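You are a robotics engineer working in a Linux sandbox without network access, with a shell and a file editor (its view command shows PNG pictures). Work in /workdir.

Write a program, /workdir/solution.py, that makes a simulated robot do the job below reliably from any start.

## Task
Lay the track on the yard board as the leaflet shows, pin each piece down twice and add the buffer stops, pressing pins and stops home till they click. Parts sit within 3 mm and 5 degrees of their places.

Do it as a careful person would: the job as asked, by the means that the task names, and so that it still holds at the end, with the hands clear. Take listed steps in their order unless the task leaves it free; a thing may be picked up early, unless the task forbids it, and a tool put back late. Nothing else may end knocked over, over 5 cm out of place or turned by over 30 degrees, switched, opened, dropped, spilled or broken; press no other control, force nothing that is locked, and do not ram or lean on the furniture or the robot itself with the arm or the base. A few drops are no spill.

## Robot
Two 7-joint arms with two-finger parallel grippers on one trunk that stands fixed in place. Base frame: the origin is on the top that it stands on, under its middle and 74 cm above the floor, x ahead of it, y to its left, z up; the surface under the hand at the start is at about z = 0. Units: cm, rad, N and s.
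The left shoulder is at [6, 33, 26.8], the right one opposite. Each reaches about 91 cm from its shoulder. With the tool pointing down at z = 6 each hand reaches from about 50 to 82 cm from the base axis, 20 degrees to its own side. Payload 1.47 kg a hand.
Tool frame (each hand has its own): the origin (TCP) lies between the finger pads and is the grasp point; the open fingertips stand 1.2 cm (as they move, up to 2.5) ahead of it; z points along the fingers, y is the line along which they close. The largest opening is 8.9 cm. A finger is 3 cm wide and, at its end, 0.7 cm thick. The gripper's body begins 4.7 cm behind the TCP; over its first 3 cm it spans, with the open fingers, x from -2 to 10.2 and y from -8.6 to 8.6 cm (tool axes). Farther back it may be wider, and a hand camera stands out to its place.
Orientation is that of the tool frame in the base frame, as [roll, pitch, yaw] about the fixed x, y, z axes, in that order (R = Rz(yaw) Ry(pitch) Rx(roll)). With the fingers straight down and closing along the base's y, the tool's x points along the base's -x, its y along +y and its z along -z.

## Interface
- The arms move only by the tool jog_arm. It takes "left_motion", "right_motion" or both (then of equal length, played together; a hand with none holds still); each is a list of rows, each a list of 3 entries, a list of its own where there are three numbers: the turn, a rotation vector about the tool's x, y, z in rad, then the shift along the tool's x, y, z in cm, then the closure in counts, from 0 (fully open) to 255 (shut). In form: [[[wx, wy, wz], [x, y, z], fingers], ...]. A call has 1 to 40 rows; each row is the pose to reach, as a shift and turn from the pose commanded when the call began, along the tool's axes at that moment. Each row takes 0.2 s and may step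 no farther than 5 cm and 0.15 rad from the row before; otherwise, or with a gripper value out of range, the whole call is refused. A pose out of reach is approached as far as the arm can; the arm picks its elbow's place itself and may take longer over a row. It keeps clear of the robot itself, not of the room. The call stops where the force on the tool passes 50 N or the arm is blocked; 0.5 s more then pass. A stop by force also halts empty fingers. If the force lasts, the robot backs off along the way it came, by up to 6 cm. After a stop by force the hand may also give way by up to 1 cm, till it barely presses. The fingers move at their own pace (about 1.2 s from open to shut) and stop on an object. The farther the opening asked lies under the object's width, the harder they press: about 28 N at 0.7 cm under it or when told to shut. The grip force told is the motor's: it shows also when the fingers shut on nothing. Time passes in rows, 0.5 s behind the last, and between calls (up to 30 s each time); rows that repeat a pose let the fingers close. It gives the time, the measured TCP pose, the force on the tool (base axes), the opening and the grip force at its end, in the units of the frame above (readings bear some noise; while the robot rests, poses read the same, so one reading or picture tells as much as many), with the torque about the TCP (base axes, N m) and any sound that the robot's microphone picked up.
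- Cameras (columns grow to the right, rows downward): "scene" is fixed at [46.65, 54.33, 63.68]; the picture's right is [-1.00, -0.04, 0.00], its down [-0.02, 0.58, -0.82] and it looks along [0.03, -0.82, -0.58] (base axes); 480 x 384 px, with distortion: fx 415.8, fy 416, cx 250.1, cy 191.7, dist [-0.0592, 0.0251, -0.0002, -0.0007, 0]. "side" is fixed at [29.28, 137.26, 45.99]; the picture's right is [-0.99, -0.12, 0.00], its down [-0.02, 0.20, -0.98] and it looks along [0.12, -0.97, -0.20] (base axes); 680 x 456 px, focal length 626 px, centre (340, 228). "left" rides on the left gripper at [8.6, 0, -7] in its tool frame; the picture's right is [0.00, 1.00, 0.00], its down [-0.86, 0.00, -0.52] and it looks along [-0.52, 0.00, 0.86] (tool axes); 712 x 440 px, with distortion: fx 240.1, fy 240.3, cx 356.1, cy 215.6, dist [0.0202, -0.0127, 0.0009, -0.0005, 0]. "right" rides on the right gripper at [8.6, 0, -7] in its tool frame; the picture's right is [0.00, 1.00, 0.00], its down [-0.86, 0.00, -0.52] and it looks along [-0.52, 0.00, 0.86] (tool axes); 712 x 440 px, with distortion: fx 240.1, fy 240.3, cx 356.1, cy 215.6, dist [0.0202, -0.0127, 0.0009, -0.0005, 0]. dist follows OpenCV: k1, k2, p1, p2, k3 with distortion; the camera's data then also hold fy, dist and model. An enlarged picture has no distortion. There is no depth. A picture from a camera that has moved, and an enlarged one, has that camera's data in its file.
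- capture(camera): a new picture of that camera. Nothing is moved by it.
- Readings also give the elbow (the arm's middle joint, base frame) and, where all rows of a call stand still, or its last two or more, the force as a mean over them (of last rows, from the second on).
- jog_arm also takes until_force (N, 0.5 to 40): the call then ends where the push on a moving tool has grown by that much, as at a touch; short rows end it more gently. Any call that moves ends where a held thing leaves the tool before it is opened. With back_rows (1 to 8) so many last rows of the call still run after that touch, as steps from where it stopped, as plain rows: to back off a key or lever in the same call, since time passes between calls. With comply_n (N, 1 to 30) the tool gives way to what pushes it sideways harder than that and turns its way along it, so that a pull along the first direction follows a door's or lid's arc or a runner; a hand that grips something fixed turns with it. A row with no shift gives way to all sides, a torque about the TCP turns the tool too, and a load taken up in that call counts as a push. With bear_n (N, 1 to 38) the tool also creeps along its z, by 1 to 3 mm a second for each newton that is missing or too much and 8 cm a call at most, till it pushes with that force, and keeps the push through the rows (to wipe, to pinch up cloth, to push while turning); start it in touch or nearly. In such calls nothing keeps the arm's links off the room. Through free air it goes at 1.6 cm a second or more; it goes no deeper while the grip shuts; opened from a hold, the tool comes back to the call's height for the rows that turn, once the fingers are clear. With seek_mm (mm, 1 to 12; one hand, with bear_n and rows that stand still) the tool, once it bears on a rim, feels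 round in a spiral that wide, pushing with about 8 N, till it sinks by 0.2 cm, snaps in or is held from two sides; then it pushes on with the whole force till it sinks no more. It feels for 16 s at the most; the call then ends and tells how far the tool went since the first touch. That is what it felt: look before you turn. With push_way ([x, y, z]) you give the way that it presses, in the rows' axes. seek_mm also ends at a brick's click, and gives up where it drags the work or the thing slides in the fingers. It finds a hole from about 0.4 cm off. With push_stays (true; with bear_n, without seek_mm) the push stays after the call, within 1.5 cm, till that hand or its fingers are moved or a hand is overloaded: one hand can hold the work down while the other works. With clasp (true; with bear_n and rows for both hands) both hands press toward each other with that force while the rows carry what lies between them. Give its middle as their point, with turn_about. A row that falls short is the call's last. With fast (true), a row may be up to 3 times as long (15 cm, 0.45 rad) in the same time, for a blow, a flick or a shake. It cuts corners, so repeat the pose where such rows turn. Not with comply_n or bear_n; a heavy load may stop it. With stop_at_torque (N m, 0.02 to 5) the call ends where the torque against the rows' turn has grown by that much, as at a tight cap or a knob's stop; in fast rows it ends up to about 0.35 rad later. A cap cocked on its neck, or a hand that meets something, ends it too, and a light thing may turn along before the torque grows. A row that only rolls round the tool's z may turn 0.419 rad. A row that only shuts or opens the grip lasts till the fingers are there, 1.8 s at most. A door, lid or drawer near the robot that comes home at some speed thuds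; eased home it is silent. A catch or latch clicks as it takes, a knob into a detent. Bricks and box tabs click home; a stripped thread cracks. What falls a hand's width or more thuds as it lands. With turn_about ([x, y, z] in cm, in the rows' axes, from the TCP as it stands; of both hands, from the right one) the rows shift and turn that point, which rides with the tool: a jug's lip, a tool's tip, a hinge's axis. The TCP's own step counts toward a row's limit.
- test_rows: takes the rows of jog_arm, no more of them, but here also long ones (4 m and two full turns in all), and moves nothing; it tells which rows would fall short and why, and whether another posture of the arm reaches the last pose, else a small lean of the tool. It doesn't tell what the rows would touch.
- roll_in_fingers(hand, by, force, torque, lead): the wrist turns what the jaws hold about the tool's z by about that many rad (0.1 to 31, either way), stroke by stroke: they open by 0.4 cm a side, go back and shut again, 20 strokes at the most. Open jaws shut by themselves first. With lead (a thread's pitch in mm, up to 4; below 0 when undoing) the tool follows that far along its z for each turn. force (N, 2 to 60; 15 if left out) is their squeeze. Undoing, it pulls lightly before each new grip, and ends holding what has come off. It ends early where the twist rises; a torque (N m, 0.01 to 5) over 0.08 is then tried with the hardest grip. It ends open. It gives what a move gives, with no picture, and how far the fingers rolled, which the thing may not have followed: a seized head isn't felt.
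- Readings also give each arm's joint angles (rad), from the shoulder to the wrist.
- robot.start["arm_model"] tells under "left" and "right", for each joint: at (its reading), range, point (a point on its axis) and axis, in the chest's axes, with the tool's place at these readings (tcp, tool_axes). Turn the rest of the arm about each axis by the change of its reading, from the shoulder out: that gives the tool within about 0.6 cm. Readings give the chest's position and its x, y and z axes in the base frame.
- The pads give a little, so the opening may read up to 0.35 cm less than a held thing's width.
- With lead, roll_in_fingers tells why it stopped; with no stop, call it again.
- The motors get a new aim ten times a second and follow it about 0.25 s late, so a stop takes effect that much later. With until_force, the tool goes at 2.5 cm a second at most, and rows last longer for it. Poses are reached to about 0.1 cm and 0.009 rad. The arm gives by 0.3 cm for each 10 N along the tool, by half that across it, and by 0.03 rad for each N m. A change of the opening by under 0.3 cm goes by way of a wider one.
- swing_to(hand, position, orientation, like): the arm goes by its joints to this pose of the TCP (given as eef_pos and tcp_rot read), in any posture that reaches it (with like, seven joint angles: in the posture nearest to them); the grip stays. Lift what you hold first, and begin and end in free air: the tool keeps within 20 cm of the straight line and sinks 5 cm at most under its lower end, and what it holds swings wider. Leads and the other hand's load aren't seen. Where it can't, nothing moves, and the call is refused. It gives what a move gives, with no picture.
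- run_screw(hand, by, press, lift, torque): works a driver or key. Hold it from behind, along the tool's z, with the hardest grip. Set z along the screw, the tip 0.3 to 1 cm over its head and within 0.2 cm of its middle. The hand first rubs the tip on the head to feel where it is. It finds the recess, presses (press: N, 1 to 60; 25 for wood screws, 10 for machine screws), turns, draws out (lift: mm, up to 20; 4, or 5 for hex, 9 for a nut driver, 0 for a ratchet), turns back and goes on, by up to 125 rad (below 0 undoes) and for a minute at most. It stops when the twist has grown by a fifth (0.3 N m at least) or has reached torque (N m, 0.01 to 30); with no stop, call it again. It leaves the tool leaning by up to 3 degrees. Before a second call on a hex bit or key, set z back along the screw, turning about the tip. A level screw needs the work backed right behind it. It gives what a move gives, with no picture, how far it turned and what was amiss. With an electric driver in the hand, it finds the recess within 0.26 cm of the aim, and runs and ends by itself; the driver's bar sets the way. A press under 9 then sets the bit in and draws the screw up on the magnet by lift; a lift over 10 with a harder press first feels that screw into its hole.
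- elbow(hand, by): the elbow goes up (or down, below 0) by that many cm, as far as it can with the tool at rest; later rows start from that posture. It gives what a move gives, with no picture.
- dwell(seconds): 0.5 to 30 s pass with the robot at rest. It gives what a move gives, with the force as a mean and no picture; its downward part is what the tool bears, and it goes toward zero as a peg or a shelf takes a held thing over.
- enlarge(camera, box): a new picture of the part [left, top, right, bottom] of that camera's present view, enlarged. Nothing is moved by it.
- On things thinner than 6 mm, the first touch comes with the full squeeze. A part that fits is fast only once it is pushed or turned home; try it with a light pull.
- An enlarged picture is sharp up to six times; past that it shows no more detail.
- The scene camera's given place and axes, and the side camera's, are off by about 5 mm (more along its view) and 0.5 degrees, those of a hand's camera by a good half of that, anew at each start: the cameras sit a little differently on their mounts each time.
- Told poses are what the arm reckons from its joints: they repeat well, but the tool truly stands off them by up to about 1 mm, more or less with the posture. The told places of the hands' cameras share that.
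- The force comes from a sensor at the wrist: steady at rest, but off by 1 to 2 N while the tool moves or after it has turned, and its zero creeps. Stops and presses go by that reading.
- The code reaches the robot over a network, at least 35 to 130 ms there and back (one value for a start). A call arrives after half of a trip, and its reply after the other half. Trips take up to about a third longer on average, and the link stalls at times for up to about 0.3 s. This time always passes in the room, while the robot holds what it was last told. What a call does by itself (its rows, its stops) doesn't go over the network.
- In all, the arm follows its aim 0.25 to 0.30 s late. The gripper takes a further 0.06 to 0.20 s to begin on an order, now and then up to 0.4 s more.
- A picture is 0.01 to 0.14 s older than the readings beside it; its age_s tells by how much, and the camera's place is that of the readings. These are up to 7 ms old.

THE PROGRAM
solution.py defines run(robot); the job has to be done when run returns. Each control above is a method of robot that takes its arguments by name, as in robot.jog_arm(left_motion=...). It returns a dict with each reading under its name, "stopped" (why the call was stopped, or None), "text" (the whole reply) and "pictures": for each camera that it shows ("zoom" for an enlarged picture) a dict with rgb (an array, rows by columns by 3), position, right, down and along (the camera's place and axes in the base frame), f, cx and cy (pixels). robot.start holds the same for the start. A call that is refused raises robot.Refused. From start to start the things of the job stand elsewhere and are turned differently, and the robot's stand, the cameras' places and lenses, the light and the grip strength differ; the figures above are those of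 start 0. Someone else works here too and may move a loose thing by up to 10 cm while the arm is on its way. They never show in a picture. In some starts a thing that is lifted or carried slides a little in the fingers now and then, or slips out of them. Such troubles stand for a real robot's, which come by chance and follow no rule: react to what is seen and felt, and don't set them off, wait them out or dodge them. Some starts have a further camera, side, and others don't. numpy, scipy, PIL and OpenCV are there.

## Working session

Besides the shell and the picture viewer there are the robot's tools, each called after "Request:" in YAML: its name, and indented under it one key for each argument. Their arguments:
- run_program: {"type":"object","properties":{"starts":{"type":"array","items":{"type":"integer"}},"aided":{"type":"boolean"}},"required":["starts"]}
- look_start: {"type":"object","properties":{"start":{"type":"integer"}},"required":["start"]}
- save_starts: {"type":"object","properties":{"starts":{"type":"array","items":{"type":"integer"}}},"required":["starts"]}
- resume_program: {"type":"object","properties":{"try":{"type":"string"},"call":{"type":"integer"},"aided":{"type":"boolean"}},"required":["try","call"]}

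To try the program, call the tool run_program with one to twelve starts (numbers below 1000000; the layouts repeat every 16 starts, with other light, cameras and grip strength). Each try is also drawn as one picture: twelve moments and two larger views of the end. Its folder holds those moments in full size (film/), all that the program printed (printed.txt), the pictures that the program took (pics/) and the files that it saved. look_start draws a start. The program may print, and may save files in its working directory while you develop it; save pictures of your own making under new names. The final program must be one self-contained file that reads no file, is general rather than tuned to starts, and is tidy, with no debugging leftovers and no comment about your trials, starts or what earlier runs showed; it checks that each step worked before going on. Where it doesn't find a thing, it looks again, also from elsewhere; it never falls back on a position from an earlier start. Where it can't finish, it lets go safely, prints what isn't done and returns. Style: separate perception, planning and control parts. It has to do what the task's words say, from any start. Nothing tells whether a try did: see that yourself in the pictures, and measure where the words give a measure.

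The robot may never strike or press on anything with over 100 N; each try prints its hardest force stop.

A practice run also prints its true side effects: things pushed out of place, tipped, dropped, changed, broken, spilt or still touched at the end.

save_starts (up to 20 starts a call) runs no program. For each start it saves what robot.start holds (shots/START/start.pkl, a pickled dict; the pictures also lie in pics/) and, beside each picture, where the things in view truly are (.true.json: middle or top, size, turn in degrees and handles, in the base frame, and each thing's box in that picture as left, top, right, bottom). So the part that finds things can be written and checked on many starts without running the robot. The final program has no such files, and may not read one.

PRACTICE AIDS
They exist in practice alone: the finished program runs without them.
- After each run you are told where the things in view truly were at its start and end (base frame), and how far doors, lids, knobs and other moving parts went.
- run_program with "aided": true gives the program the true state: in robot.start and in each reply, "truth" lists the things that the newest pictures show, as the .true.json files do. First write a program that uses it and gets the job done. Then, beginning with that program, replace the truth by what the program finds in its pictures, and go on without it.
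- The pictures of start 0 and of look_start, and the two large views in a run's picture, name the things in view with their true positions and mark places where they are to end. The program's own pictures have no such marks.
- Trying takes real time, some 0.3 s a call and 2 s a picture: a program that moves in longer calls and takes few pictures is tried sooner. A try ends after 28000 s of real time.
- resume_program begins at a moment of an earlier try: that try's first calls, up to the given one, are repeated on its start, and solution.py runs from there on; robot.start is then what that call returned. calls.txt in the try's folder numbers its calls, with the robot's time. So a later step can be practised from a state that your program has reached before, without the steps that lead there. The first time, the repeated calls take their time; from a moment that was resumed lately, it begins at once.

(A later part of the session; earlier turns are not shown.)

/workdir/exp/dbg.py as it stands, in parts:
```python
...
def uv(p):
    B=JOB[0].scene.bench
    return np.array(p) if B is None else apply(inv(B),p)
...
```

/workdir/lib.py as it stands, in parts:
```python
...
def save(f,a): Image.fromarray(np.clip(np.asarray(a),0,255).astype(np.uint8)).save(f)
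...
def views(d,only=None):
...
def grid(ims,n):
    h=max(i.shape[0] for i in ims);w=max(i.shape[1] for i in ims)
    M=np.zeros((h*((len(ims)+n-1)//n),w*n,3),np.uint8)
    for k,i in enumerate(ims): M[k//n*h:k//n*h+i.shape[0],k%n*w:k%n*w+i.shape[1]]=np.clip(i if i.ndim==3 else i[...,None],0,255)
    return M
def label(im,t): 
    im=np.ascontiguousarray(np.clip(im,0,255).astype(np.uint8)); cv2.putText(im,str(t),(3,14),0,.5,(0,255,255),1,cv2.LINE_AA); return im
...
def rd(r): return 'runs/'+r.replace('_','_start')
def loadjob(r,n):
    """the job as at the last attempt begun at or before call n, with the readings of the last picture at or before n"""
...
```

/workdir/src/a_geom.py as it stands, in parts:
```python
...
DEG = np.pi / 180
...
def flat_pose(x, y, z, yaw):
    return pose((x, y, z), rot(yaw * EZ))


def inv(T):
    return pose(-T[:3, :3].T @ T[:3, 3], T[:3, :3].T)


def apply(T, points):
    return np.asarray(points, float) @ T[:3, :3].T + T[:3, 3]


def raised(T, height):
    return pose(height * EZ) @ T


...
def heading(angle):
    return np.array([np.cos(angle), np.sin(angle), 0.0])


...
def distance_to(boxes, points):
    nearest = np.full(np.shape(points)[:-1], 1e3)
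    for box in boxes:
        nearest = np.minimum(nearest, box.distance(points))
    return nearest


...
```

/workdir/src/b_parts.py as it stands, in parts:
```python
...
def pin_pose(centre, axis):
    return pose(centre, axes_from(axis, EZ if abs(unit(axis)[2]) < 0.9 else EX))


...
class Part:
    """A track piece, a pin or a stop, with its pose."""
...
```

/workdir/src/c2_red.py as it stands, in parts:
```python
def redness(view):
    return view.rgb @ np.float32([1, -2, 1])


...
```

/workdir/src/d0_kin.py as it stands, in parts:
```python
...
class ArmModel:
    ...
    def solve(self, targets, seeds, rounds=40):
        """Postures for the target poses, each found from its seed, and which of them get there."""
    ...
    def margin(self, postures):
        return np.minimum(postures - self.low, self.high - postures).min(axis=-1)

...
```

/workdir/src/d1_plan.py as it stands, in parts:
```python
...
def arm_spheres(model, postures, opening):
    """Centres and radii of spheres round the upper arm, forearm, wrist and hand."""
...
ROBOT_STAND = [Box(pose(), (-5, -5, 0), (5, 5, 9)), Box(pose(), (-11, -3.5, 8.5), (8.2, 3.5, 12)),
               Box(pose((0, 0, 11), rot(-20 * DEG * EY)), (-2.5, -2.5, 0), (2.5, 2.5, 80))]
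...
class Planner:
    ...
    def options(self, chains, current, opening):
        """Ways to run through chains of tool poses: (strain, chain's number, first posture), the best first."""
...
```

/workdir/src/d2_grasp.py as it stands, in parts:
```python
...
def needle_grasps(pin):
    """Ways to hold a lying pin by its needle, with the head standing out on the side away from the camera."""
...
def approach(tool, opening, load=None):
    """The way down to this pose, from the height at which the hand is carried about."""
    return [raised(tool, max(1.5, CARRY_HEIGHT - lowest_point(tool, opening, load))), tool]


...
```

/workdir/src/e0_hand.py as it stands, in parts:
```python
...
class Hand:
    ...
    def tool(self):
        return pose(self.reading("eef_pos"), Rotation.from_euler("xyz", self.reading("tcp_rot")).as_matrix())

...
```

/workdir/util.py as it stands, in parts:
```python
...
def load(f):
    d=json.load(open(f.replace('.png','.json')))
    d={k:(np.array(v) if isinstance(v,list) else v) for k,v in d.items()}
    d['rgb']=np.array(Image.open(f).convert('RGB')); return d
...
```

```bash
cd /workdir && grep -h -E "^# (563|576|589|656) " runs/027_start51/log.txt | cut -c1-620; grep -h -E "^# (485|497|510|633) " runs/027_start57/log.txt | cut -c1-100,200-620;  grep -h -E "^# (68[012]) " runs/027_start56/log.txt | cut -c1-60,280-720; W=170 ./lg 027_56 655 676 | grep -v pic
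```

```text
# 563 jog l t835 [37.43 -9.67  4.86] F [0.1 0.6 0.9] w 1.52 uf stopped in row 10 (left hand): the force on the tool changed by as much as was asked; the commanded pose now lies on the row's line, as far along as the tool got 
# 576 jog l t862 [37.42 -9.71  4.83] F [0.3 0.5 1.3] w 1.52 uf stopped in row 10 (left hand): the force on the tool changed by as much as was asked; the commanded pose now lies on the row's line, as far along as the tool got 
# 589 jog l t887 [37.29 -9.6   4.86] F [-0.2  0.2  0.8] w 1.48 uf stopped in row 10 (left hand): the force on the tool changed by as much as was asked; the commanded pose now lies on the row's line, as far along as the tool got 
# 656 jog l t1005 [ 37.6  -18.62   4.84] F [ 0.4 -0.1  0.8] w 1.48 uf stopped in row 8 (left hand): the force on the tool changed by as much as was asked; the commanded pose now lies on the row's line, as far along as the tool got 
# 485 jog r t718 [  3.6  -25.91   3.11] F [-0.2 -0.1  0.6] w 2.65 uf stopped in row 8 (right hand): e, as far along as the tool got 
# 497 jog r t737 [  4.71 -12.13   3.78] F [-0.3  0.   0.2] w 2.6 uf stopped in row 8 (right hand): t, as far along as the tool got 
# 510 jog l t752 [ 24.03 -18.81   4.78] F [-0.1  1.   1.9] w 2.6 uf stopped in row 3 (left hand): th as far along as the tool got 
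# 633 jog l t939 [ 23.55 -19.08   4.75] F [0.6 0.7 1.7] w 3.09 uf stopped in row 3 (left hand): the s far along as the tool got 
# 680 jog l t1060 [27.05 -2.88  5.82] F [ 0.8 -1.1  0.3] w 3
# 681 jog l t1062 [27.12 -2.88  5.34] F [ 2.7 -3.3 -1.1] w 3
# 682 jog l t1064 [27.21 -2.9   5.27] F [ 0.6 -0.9  0.8] w 3
# 655 swi r t1018 [35.9  -4.1   9.06] F [-0.5 -0.5  0.5] w 3.2   
# 656 jog r t1022 [35.88 -4.11  3.86] F [0.  0.2 0. ] w 3.2 uf  
# 657 jog r t1024 [35.92 -4.16  2.87] F [ 0.  -0.2 -0.2] w 3.2 uf  
# 658 jog r t1026 [35.92 -4.16  2.87] F [ 0.  -0.4  0. ] w 4.39   
# 659 jog r t1027 [35.9  -4.09  8.94] F [-0.1 -0.4 -0.4] w 4.45   
STEP 16 call 659
> attempt  stop(32.09,-6.98,3.50|-135,0)
> measure_place  stop(32.09,-6.98,3.50|-135,0)
# 660 swi r t1029 [ 21.88 -10.71  13.5 ] F [-0.1  0.   0.1] w 4.45   
# 662 jog r t1030 [17.79 -0.69 13.49] F [ 0.1 -0.1  0. ] w 4.45   
PAIR 661 663 x [27.78, -10.07, 2.1] 6 cpu1.2 doubts tray 
= find_in_both   [26.2  -3.33  2.1 ] -> [26.33 -2.81  2.09]
> find  
> inspect  stop(37.04,-3.04,2.11|-135,5) right
> observe  [37.  -3.   2.1] r5 right stop(37.04,-3.04,2.11|-135,5)
# 664 swi r t1033 [ 32.84 -10.32  12.69] F [0.  0.2 0.1] w 4.45   
# 666 jog r t1034 [28.69 -0.61 12.74] F [ 0.  -0.2  0.3] w 4.45   
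PAIR 665 667 x [19.92, -2.61, 2.11] 5 cpu0.4 stop(36.83,-3.19,2.00|-136,0) doubts tray 
# 668 swi r t1038 [-18.41   4.09  20.  ] F [ 0.8  0.3 -0.5] w 4.45   
# 669 swi l t1041 [36.38 -3.6   8.85] F [2.4 0.3 1.6] w 4.39   
# 670 jog l t1043 [36.36 -3.67  5.88] F [0.1 0.1 0.1] w 4.6 uf  
# 672 jog l t1046 [36.34 -3.64  3.79] F [-0.1  0.3 -0.1] w 4.6 uf  
# 673 jog l t1048 [36.33 -3.64  3.81] F [0.2 0.2 0.1] w 3.2   
# 674 jog l t1050 [36.33 -3.65 10.06] F [ 0.2  0.2 -0.3] w 3.2   
# 675 swi l t1052 [31.27 -4.84 12.4 ] F [-1.6 -0.2 -0.9] w 3.2   
# 676 swi l t1054 [26.99 -2.81 10.02] F [-2.3  0.1 -1.4] w 3.2   
```

```bash
cd /workdir && python3 - <<'E'
from lib import *
V=views(rd('027_57'),{484,496,509}); W=views(rd('027_56'),{677,703})
ims=[label(cv2.resize(v.rgb,(500,310)),n) for n,v in list(V.items())+list(W.items())]
save('v/a.png',grid(ims,3))
E
sed -n '483,486p' runs/027_start57/calls.txt | cut -c1-400
```

```text
483 715.8 s jog_arm
484 715.9 s enlarge
485 718.2 s jog_arm
486 719.0 s jog_arm
```

View /workdir/v/a.png

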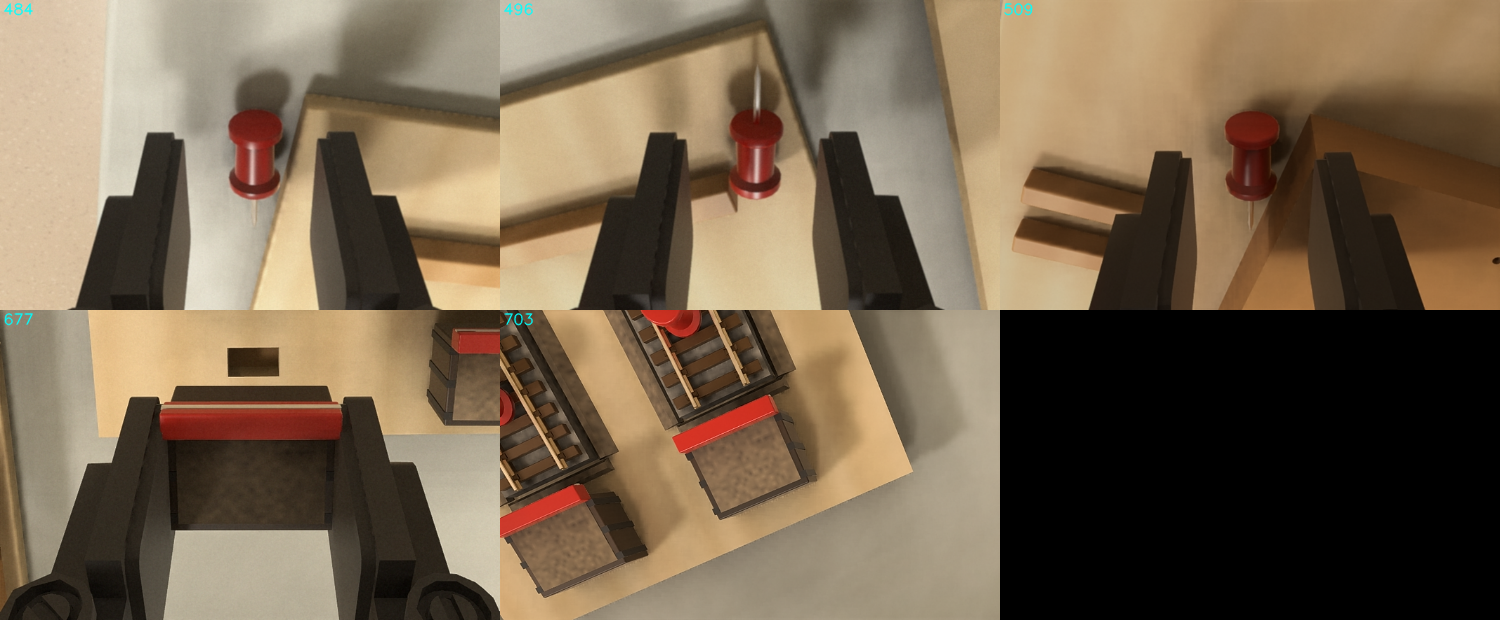

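```bash
cd /workdir && cat src/c4_board.py; sed -n 1,62p src/c3_track.py; grep -n "def rising_edges" -A16 src/c1_calib.py
```

```text
def best_match(evidence, places, marks, blanks, yaws):
    """The level pose at which the evidence is high on the marks and low on the blanks, and its score."""
    cell = norm(places[0, 1] - places[0, 0])
    points = np.vstack([marks, blanks])
    weights = np.r_[np.full(len(marks), 1 / len(marks)), np.full(len(blanks), -1 / len(blanks))]
    reach = int(norm(points[:, :2]).max() / cell) + 3
    best = None, -np.inf
    for yaw in yaws:
        template = np.zeros((2 * reach + 1,) * 2, np.float32)
        columns, rows = np.round(apply(turn(yaw * EZ), points)[:, :2].T / cell).astype(int) + reach
        np.add.at(template, (rows, columns), weights)
        scores = cv2.filter2D(np.float32(evidence), -1, template, borderType=cv2.BORDER_CONSTANT)
        place, score = peak_place(scores, places)
        if score > best[1]:
            best = flat_pose(place[0], place[1], 0, yaw), score
    return best


def grid_points(half, step):
    x, y = np.meshgrid(*[np.linspace(-size, size, int(2 * size / step) + 1) for size in half])
    return np.column_stack([x.ravel(), y.ravel(), np.zeros(x.size)])


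def board_pattern():
    """Points on the dark shoulders that line the roads, and points on the board's bare wood."""
    def lines(offset):
        return np.vstack([apply(place, road(bend, np.linspace(0, 1, 60), offset)) * (1, 1, 0)
                          for kind, place in LAYOUT for bend in ROADS[kind]])

    def away_from(points, others, gap):
        return points[norm(points[:, None] - others).min(axis=1) > gap]

    shoulders = away_from(np.vstack([lines(2.05), lines(-2.05)]), lines(0), 2.0)
    return shoulders, away_from(grid_points(BOARD_HALF - (3.5, 1), 0.45), shoulders, 0.9)


def match_board(view, centre, radius, cell, yaws):
    """The board's likeliest pose by the pattern of its shoulders, and a score that is near 1 for a full match."""
    gray, places = patch(view, view.gray, centre * (1, 1, 0) + (BOARD_TOP + 0.1) * EZ, radius, cell)
    shade = np.log(gray + 10)
    width = int(0.9 / cell) * 2 + 1
    lines = cv2.morphologyEx(shade, cv2.MORPH_BLACKHAT, cv2.getStructuringElement(cv2.MORPH_ELLIPSE, (width, width)))
    evidence = np.minimum(lines / 0.4, 1) * in_sight(view, places, 2)
    return best_match(ndimage.gaussian_filter(evidence, 0.6), places, *board_pattern(), yaws)


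def fit_holes(views, guess, holes):
    """The level pose near the guess at which these holes show in the views, or None; and how often one showed."""
    pairs = [(hole, find_hole(view, apply(guess, hole), 0.7))
             for view in views for hole in holes[in_sight(view, apply(guess, holes))]]
    pairs = [pair for pair in pairs if pair[1] is not None]
    while len(pairs) >= 9:
        holes, seen = map(np.array, zip(*pairs))
        frame = flat_fit(holes, seen, 0)
        errors = norm(apply(frame, holes) - seen)
        if errors.max() < 0.2:
            return frame, len(pairs)
        del pairs[errors.argmax()]
    return None, 0


def find_board(views, guess):
    """The board's exact pose from views that show most of it, or None."""
    yaws = bearing(guess[:3, 0]) + np.arange(-8, 8.1, 0.5) * DEG
    rough = max((match_board(view, guess[:3, 3], 40, 0.2, yaws) for view in views), key=lambda match: match[1])[0]
    return fit_holes(views, rough, HOLES)[0]


def find_cork(views, centre, radius, bench):
    """The frame of the tray with the cork block, by the block's orange top and its holes, or None."""
    evidence = []
    for view in views:
        warmth, places = patch(view, np.log((view.rgb[..., 0] + 5) / (view.rgb[..., 1] + 5)),
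                               centre * (1, 1, 0) + CORK_TOP * EZ, radius + 10, 0.2)
        evidence.append(np.where(warmth < 0.7, np.maximum(warmth, 0), 0) * in_sight(view, places))
    around = grid_points(CORK_HALF + 1, 0.25)
    inside = np.all(np.abs(around[:, :2]) < CORK_HALF, axis=1)
    rim = inside & np.any(np.abs(around[:, :2]) > CORK_HALF - 1.5, axis=1)
    yaws = bearing(bench[:3, 0]) + np.arange(-45, 46, 2) * DEG
    rough = best_match(np.min(evidence, axis=0), places, around[rim], around[~inside], yaws)[0]
    fits = [fit_holes(views, rough @ pose(shift * EX), CORK_HOLES) for shift in np.arange(-4, 5) * 0.925]
    tray, count = max(fits, key=lambda fit: fit[1])
    return tray if count > 12 and all(in_sight(view, apply(tray, CORK_HOLES), 6).all() for view in views) else None


def bench_frame(views, board):
    """The board's frame, turned if need be so that y points away from the side where the loose red parts lie."""
    lead = 0
    for view in views:
        if 10 < view.eye[2]:
            rows, columns = np.nonzero(red_mask(view))
            x, y, _ = apply(inv(board), view.on_level(np.column_stack([columns, rows]), 1.2)).T
            lead += np.sum(np.sign(y)[(np.abs(x) < 50) & (np.abs(y) > 9) & (np.abs(y) < 30)])
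    return board if lead < 0 else board @ turn(np.pi * EZ)


def disc(radius, cell, inner=-1.0):
    reach = int(np.ceil(radius / cell)) + 1
    distance = np.hypot(*np.mgrid[-reach:reach + 1, -reach:reach + 1]) * cell
    weights = np.clip((radius - distance) / cell + 0.5, 0, 1) * np.clip((distance - inner) / cell + 0.5, 0, 1)
    return np.float32(weights / weights.sum())


def ring_scores(blue, cell):
    """High where a white ring on a dark ground is centred."""
    ring = np.min([cv2.filter2D(blue, -1, part) for part in quarters(disc(0.25, cell, 0.1))], axis=0)
    ground = cv2.filter2D(blue, -1, disc(0.56, cell, 0.38))
    return (ring - ground) / (ring + ground + 40)


def quarters(kernel):
    half = len(kernel) // 2
    y, x = np.mgrid[-half:half + 1, -half:half + 1]
    parts = [kernel * (x * np.cos(a) + y * np.sin(a) >= 0.6 * np.hypot(x, y)) for a in np.arange(8) * 45 * DEG]
    return [np.float32(part / part.sum()) for part in parts]


def find_ring(view, guess, reach):
    """The middle of the white ring near the guess, on its level, or None."""
    cell = 0.03
    blue, places = patch(view, view.rgb[..., 2], guess, reach + 0.6, cell)
    place, score = peak_place(np.where(norm(places - guess) < reach, ring_scores(blue, cell), -1), places)
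    if score < 0.15:
        return None
    sharp = cv2.filter2D(blue, -1, disc(0.27, cell, 0.1)) - cv2.filter2D(blue, -1, disc(0.36, cell, 0.27))
    return peak_place(np.where(norm(places - place) < 0.12, sharp, -255), places)[0]


def flat_fit(model, seen, z):
    """The level pose at height z that lays the model's points on the seen ones."""
    a, b = (np.asarray(points)[:, :2] @ (1, 1j) for points in (model, seen))
    spin = np.exp(1j * np.angle(np.sum((b - b.mean()) * np.conj(a - a.mean()))))
    origin = b.mean() - spin * a.mean()
    return flat_pose(origin.real, origin.imag, z, np.angle(spin))


def ring_candidates(view, centre, radius):
    cell = max(0.06, 0.8 / view.scale(centre))
    blue, places = patch(view, view.rgb[..., 2], centre * (1, 1, 0) + 2.4 * EZ, radius, cell)
    scores = ring_scores(blue, cell)
    peaks = places[(scores == ndimage.maximum_filter(scores, int(1 / cell))) & (scores > 0.13)]
    return view.project(peaks[in_sight(view, peaks, 3)])


def find_rings(views, centre, radius):
    rings = []
    for pixels in itertools.product(*(ring_candidates(view, centre, radius) for view in views)):
        point, miss = triangulate(views, pixels)
        if miss < 0.3 and 0.2 < point[2] < 5.5:
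            seen = [find_ring(view, point, 0.3) for view in views]
            if all(place is not None for place in seen):
                rings.append(triangulate(views, [view.project(place) for view, place in zip(views, seen)])[0])
    return rings


def rail_contrast(view, frame, bend, shares):
    """How much brighter than their surroundings the rails of that road show."""
    offsets = np.arange(-14, 15) * 0.025
28:def rising_edges(image, pixels, normals, reach):
29-    """Along each normal, where the image rises most (in pixels from the given one), and by how much."""
30-    steps = np.arange(-reach - 3, reach + 3.01, 0.5)
31-    profile = sample(image, pixels[:, None] + steps[:, None] * normals[:, None])
32-    slope = ndimage.gaussian_filter1d(profile, 2.0, axis=1, order=1)
33-    best = 6 + slope[:, 6:-6].argmax(axis=1)
34-    before, peak, after = (slope[np.arange(len(best)), best + k] for k in (-1, 0, 1))
35-    bend = np.minimum(before - 2 * peak + after, -1e-9)
36-    return steps[best] + 0.5 * np.clip(0.5 * (before - after) / bend, -1, 1), 6 * peak
37-
38-
39-def image_normals(view, points, tangents, outward, frame=None):
40-    """Pixels of points on edges, and the edges' outward normals in the picture."""
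41-    pixels = view.project(points, frame)
42-    along = unit(view.project(points + 0.05 * tangents, frame) - pixels)
43-    normals = along[:, ::-1] * (1, -1)
44-    away = view.project(points + 0.05 * outward, frame) - pixels
```

```bash
cd /workdir && python3 - <<'E'
from lib import *
J=loadjob('027_51',562); L=J.left; R=J.right
print('right',J.uv(R.tool[:3,3]))
p=Part('pin',pin_pose(J.xy(39.26,-7.76,.6),J.scene.bench[:3,:3]@heading(-136*DEG))); print(p.middle)
g=needle_grasps(p)[0]; ch=approach(g.tool,g.opening)
for s,n,q in L.planner.options([ch],L.posture,1.5)[:2]:
    print(s,q)
    q2,_=L.planner.model.solve(raised(g.tool,2.2),[q]); print(q2,L.planner.model.margin(q2))
    c,r=arm_spheres(L.planner.model,q2,1.5); c=c[0]
    print(np.c_[c,r,distance_to(ROBOT_STAND,c)-r,distance_to(L.planner.room[3:],c)-r].round(1)[6:17])
print(L.planner.model.low,L.planner.model.high)
E
W=200 ./lg 027_52 584 600
```

```text
right [-18.477   4.16   20.01 ]
[21.609  2.286  0.6  ]
0.6392509601923064 [ 1.051 -0.117 -0.015  2.63  -0.005  0.629  1.021]
[[ 1.051  0.003 -0.015  2.652 -0.003  0.487  1.02 ]] [0.507]
[[17.3 14.  40.9  5.  21.6 36.7]
 [18.7 11.6 35.6  6.  19.2 32. ]
 [20.4  8.8 29.4  7.5 14.4 26.3]
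 [24.2  2.2 29.4  5.  18.7 27.1]
 [33.1  2.1 12.1  2.4 22.5 26.5]
 [31.1  2.1 15.8  1.2 22.  28.2]
 [28.8  2.2 19.8  1.2 20.8 28.8]
 [18.9  2.3 15.3  2.6  8.5 19.2]
 [18.9  2.3 17.8  2.6  9.5 20.4]
 [24.3  2.2 21.8  4.6 14.2 23.7]
 [24.3  2.2 25.8  4.6 16.5 25.7]]
0.7200457753210371 [ 0.926 -0.118  0.113  2.63   0.02   0.629  1.002]
[[ 0.921  0.003  0.115  2.653 -0.004  0.487  1.02 ]] [0.507]
[[17.3 14.  40.9  5.  21.6 36.7]
 [18.7 11.6 35.6  6.  19.2 32. ]
 [20.4  8.8 29.4  7.5 14.4 26.3]
 [24.2  2.2 29.4  5.  18.7 27.1]
 [33.1  2.1 12.1  2.4 22.5 26.5]
 [31.1  2.1 15.8  1.2 22.  28.2]
 [28.8  2.2 19.8  1.2 20.8 28.8]
 [18.9  2.3 15.3  2.6  8.5 19.2]
 [18.9  2.3 17.8  2.6  9.5 20.4]
 [24.3  2.2 21.8  4.6 14.2 23.7]
 [24.3  2.2 25.8  4.6 16.5 25.7]]
[-3.054 -2.025 -3.054 -0.052 -3.054 -1.658 -3.054] [3.054 2.059 3.054 3.159 3.054 3.107 3.054]
# 584 pic l
PAIR 582 584 x [35.89, 16.28, 0.6] 5 cpu0.1 pin(39.21,-27.94,0.60|70,0) doubts tray 
> move_aside  pin(39.21,-27.94,0.60|70,0)
> pick  Way(0.4 pin(39.21,-27.94,0.60|70,0) left [('move', np.float64(2.6), np.float64(0.2))])
# 585 swi l t900 [ 39.17 -27.98   8.71] F [0.1 1.2 2.7] w 1.88   
# 586 jog l t903 [ 39.19 -28.     4.08] F [0.  0.3 0.2] w 2.6 uf  
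# 587 jog l t904 [ 39.19 -28.     4.09] F [-0.1 -0.2  0.2] w 2.6   
# 588 pic l
# 589 pic l
# 590 jog l t906 [ 39.2  -28.01   2.6 ] F [ 0.1  0.1 -0.1] w 2.6 uf  
# 591 jog l t908 [ 39.2  -28.01   2.6 ] F [ 0.1 -0.1 -0.3] w 1.2   
# 592 jog l t910 [ 39.17 -27.98   8.87] F [-0.3 -0.2 -0.3] w 1.2   
> put_down  left
# 593 swi l t912 [ 11.33 -15.19   8.8 ] F [ 0.3 -0.4 -1.2] w 1.2   
# 594 jog l t916 [ 11.3  -15.25   4.22] F [ 0.2  0.1 -0.1] w 1.2 uf  
# 595 jog l t918 [ 11.31 -15.24   3.25] F [-0.1  0.2 -0.1] w 1.2 uf  
# 596 jog l t920 [ 11.31 -15.24   3.25] F [0.1 0.2 0. ] w 2.35   
# 597 jog l t921 [ 11.29 -15.25   8.74] F [-0.1 -0.3  0.1] w 2.35   
STEP 11 call 597
> attempt  pin(58.71,13.27,3.80|0,-90)
> find  
> inspect  pin(11.30,-15.18,1.25|105,0) left
> observe  [ 11.3 -15.2   1.2] r5 left pin(11.30,-15.18,1.25|105,0)
!! 597 observe the right arm finds no clear way
> recover  None
STEP 11 call 597
> attempt  pin(58.71,13.27,3.80|0,-90)
> find  
> inspect  pin(11.30,-15.18,1.25|105,0) left
> observe  [ 11.3 -15.2   1.2] r5 left pin(11.30,-15.18,1.25|105,0)
!! 597 observe the right arm finds no clear way
> recover  None
STEP 11 call 597
> attempt  pin(58.71,13.27,3.80|0,-90)
> find  
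> inspect  pin(11.30,-15.18,1.25|105,0) left
> observe  [ 11.3 -15.2   1.2] r5 left pin(11.30,-15.18,1.25|105,0)
!! 597 observe the right arm finds no clear way
> recover  None
STEP 11 call 597
> attempt  pin(58.71,13.27,3.80|0,-90)
> find  
> inspect  pin(11.30,-15.18,1.25|105,0) left
> observe  [ 11.3 -15.2   1.2] r5 left pin(11.30,-15.18,1.25|105,0)
!! 597 observe the right arm finds no clear way
> recover  None
STEP 11 call 597
> attempt  pin(58.71,13.27,3.80|0,-90)
> find  
> inspect  pin(11.30,-15.18,1.25|105,0) left
> observe  [ 11.3 -15.2   1.2] r5 left pin(11.30,-15.18,1.25|105,0)
!! 597 observe the right arm finds no clear way
> recover  None
STEP 11 call 597
> attempt  pin(58.71,13.27,3.80|0,-90)
> find  
> inspect  pin(11.30,-15.18,1.25|105,0) left
> observe  [ 11.3 -15.2   1.2] r5 left pin(11.30,-15.18,1.25|105,0)
!! 597 observe the right arm finds no clear way
> recover  None
STEP 11 call 597
> attempt  pin(58.71,13.27,3.80|0,-90)
> find  
> inspect  pin(11.30,-15.18,1.25|105,0) left
> observe  [ 11.3 -15.2   1.2] r5 left pin(11.30,-15.18,1.25|105,0)
!! 597 observe the right arm finds no clear way
> recover  None
STEP 11 call 597
> attempt  pin(58.71,13.27,3.80|0,-90)
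> find  
> inspect  pin(11.30,-15.18,1.25|105,0) left
> observe  [ 11.3 -15.2   1.2] r5 left pin(11.30,-15.18,1.25|105,0)
!! 597 observe the right arm finds no clear way
> recover  None
STEP 11 call 597
> attempt  pin(58.71,13.27,3.80|0,-90)
> find  
> inspect  pin(11.30,-15.18,1.25|105,0) left
> observe  [ 11.3 -15.2   1.2] r5 left pin(11.30,-15.18,1.25|105,0)
!! 597 observe the right arm finds no clear way
> recover  None
STEP 11 call 597
> attempt  pin(58.71,13.27,3.80|0,-90)
> find  
> inspect  pin(11.30,-15.18,1.25|105,0) left
> observe  [ 11.3 -15.2   1.2] r5 left pin(11.30,-15.18,1.25|105,0)
!! 597 observe the right arm finds no clear way
> recover  None
STEP 11 call 597
> attempt  pin(58.71,13.27,3.80|0,-90)
> find  
> inspect  pin(11.30,-15.18,1.25|105,0) left
> observe  [ 11.3 -15.2   1.2] r5 left pin(11.30,-15.18,1.25|105,0)
!! 597 observe the right arm finds no clear way
> recover  None
> stand_clear 
> recover 
# 598 swi l t954 [ 50.95 -42.68  20.  ] F [-0.2 -0.7 -1.7] w 2.35   
# 599 swi r t956 [-18.39   4.16  19.99] F [-0.1  0.2 -0.2] w 2.4   
```

```bash
cd /workdir && python3 - <<'E'
from lib import *
for s in (48,51,52,54,56,57,58,59,61):
    d=rd('027_%d'%s); last=None; out=[]; first=None
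    for f in sorted(glob.glob(d+'/v*.pkl')):
        r=pickle.load(open(f,'rb'))
        t=[t for t in r['truth'] or [] if t['name']=='yard board']
        if t:
            x=np.r_[t[0]['centre'][:2],t[0]['yaw']]
            if first is None: first=x; B=flat_pose(*x[:2],0,x[2]*DEG)
            if last is not None and (np.abs(x-last)>(0.09,.09,.15)).any(): out.append('%d:(%.1f,%.1f,%.1f)'%(int(f[-8:-4]),*apply(inv(B),[*x[:2],0])[:2],x[2]-first[2]))
            last=x
    print(s,*out)
E
grep -E "^STEP" runs/027_start56/log.txt | awk '{printf "%s@%s ",$2,$4}'
```

```text
48 381:(0.1,0.1,0.0)
51 137:(0.1,0.1,0.0) 411:(0.1,0.2,0.0) 714:(0.1,0.3,1.0) 740:(0.1,0.3,0.0) 771:(0.1,0.4,1.0)
52 181:(0.1,0.1,0.0) 475:(0.1,0.1,0.0) 580:(0.1,0.3,0.0)
54 369:(0.1,0.1,0.0) 448:(0.1,0.2,1.0) 618:(0.1,0.3,1.0)
56 343:(0.1,0.1,0.0) 410:(0.1,0.2,0.0) 614:(0.1,0.3,1.0) 640:(0.1,0.3,0.0) 686:(0.4,0.2,0.0) 750:(0.4,0.1,0.0)
57 410:(0.0,0.1,0.0) 837:(0.1,0.1,0.0)
58 102:(0.1,0.1,0.0) 405:(-0.0,0.1,0.0) 457:(0.1,0.2,0.0)
59 654:(0.1,0.1,0.0) 705:(0.1,0.1,0.0)
61 350:(0.1,0.1,0.0) 402:(0.0,0.1,0.0)
0@39 1@71 2@105 3@139 4@171 5@207 6@240 7@274 8@307 9@341 10@374 11@407 11@424 12@460 12@476 13@509 13@526 14@558 14@577 15@611 16@637 16@659 15@697 15@719 
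```

```bash
cd /workdir && python3 - <<'E'
from lib import *
ims=[]
for r,n in (('027_54',655),('027_59',715),('027_61',444)):
    v=views(rd(r),{n})[n]
    red,gray=(ndimage.gaussian_filter(i,.7) for i in (redness(v),v.gray))
    q=(red-7)/gray
    m=np.stack([q>.42,q>.25,q>.12],-1)*255
    ims+=[cv2.resize(v.rgb,(480,296)),cv2.resize(m.astype(np.uint8),(480,296))]
save('v/a.png',grid(ims[::2]+ims[1::2],3))
E
```

```text
(no output)
```

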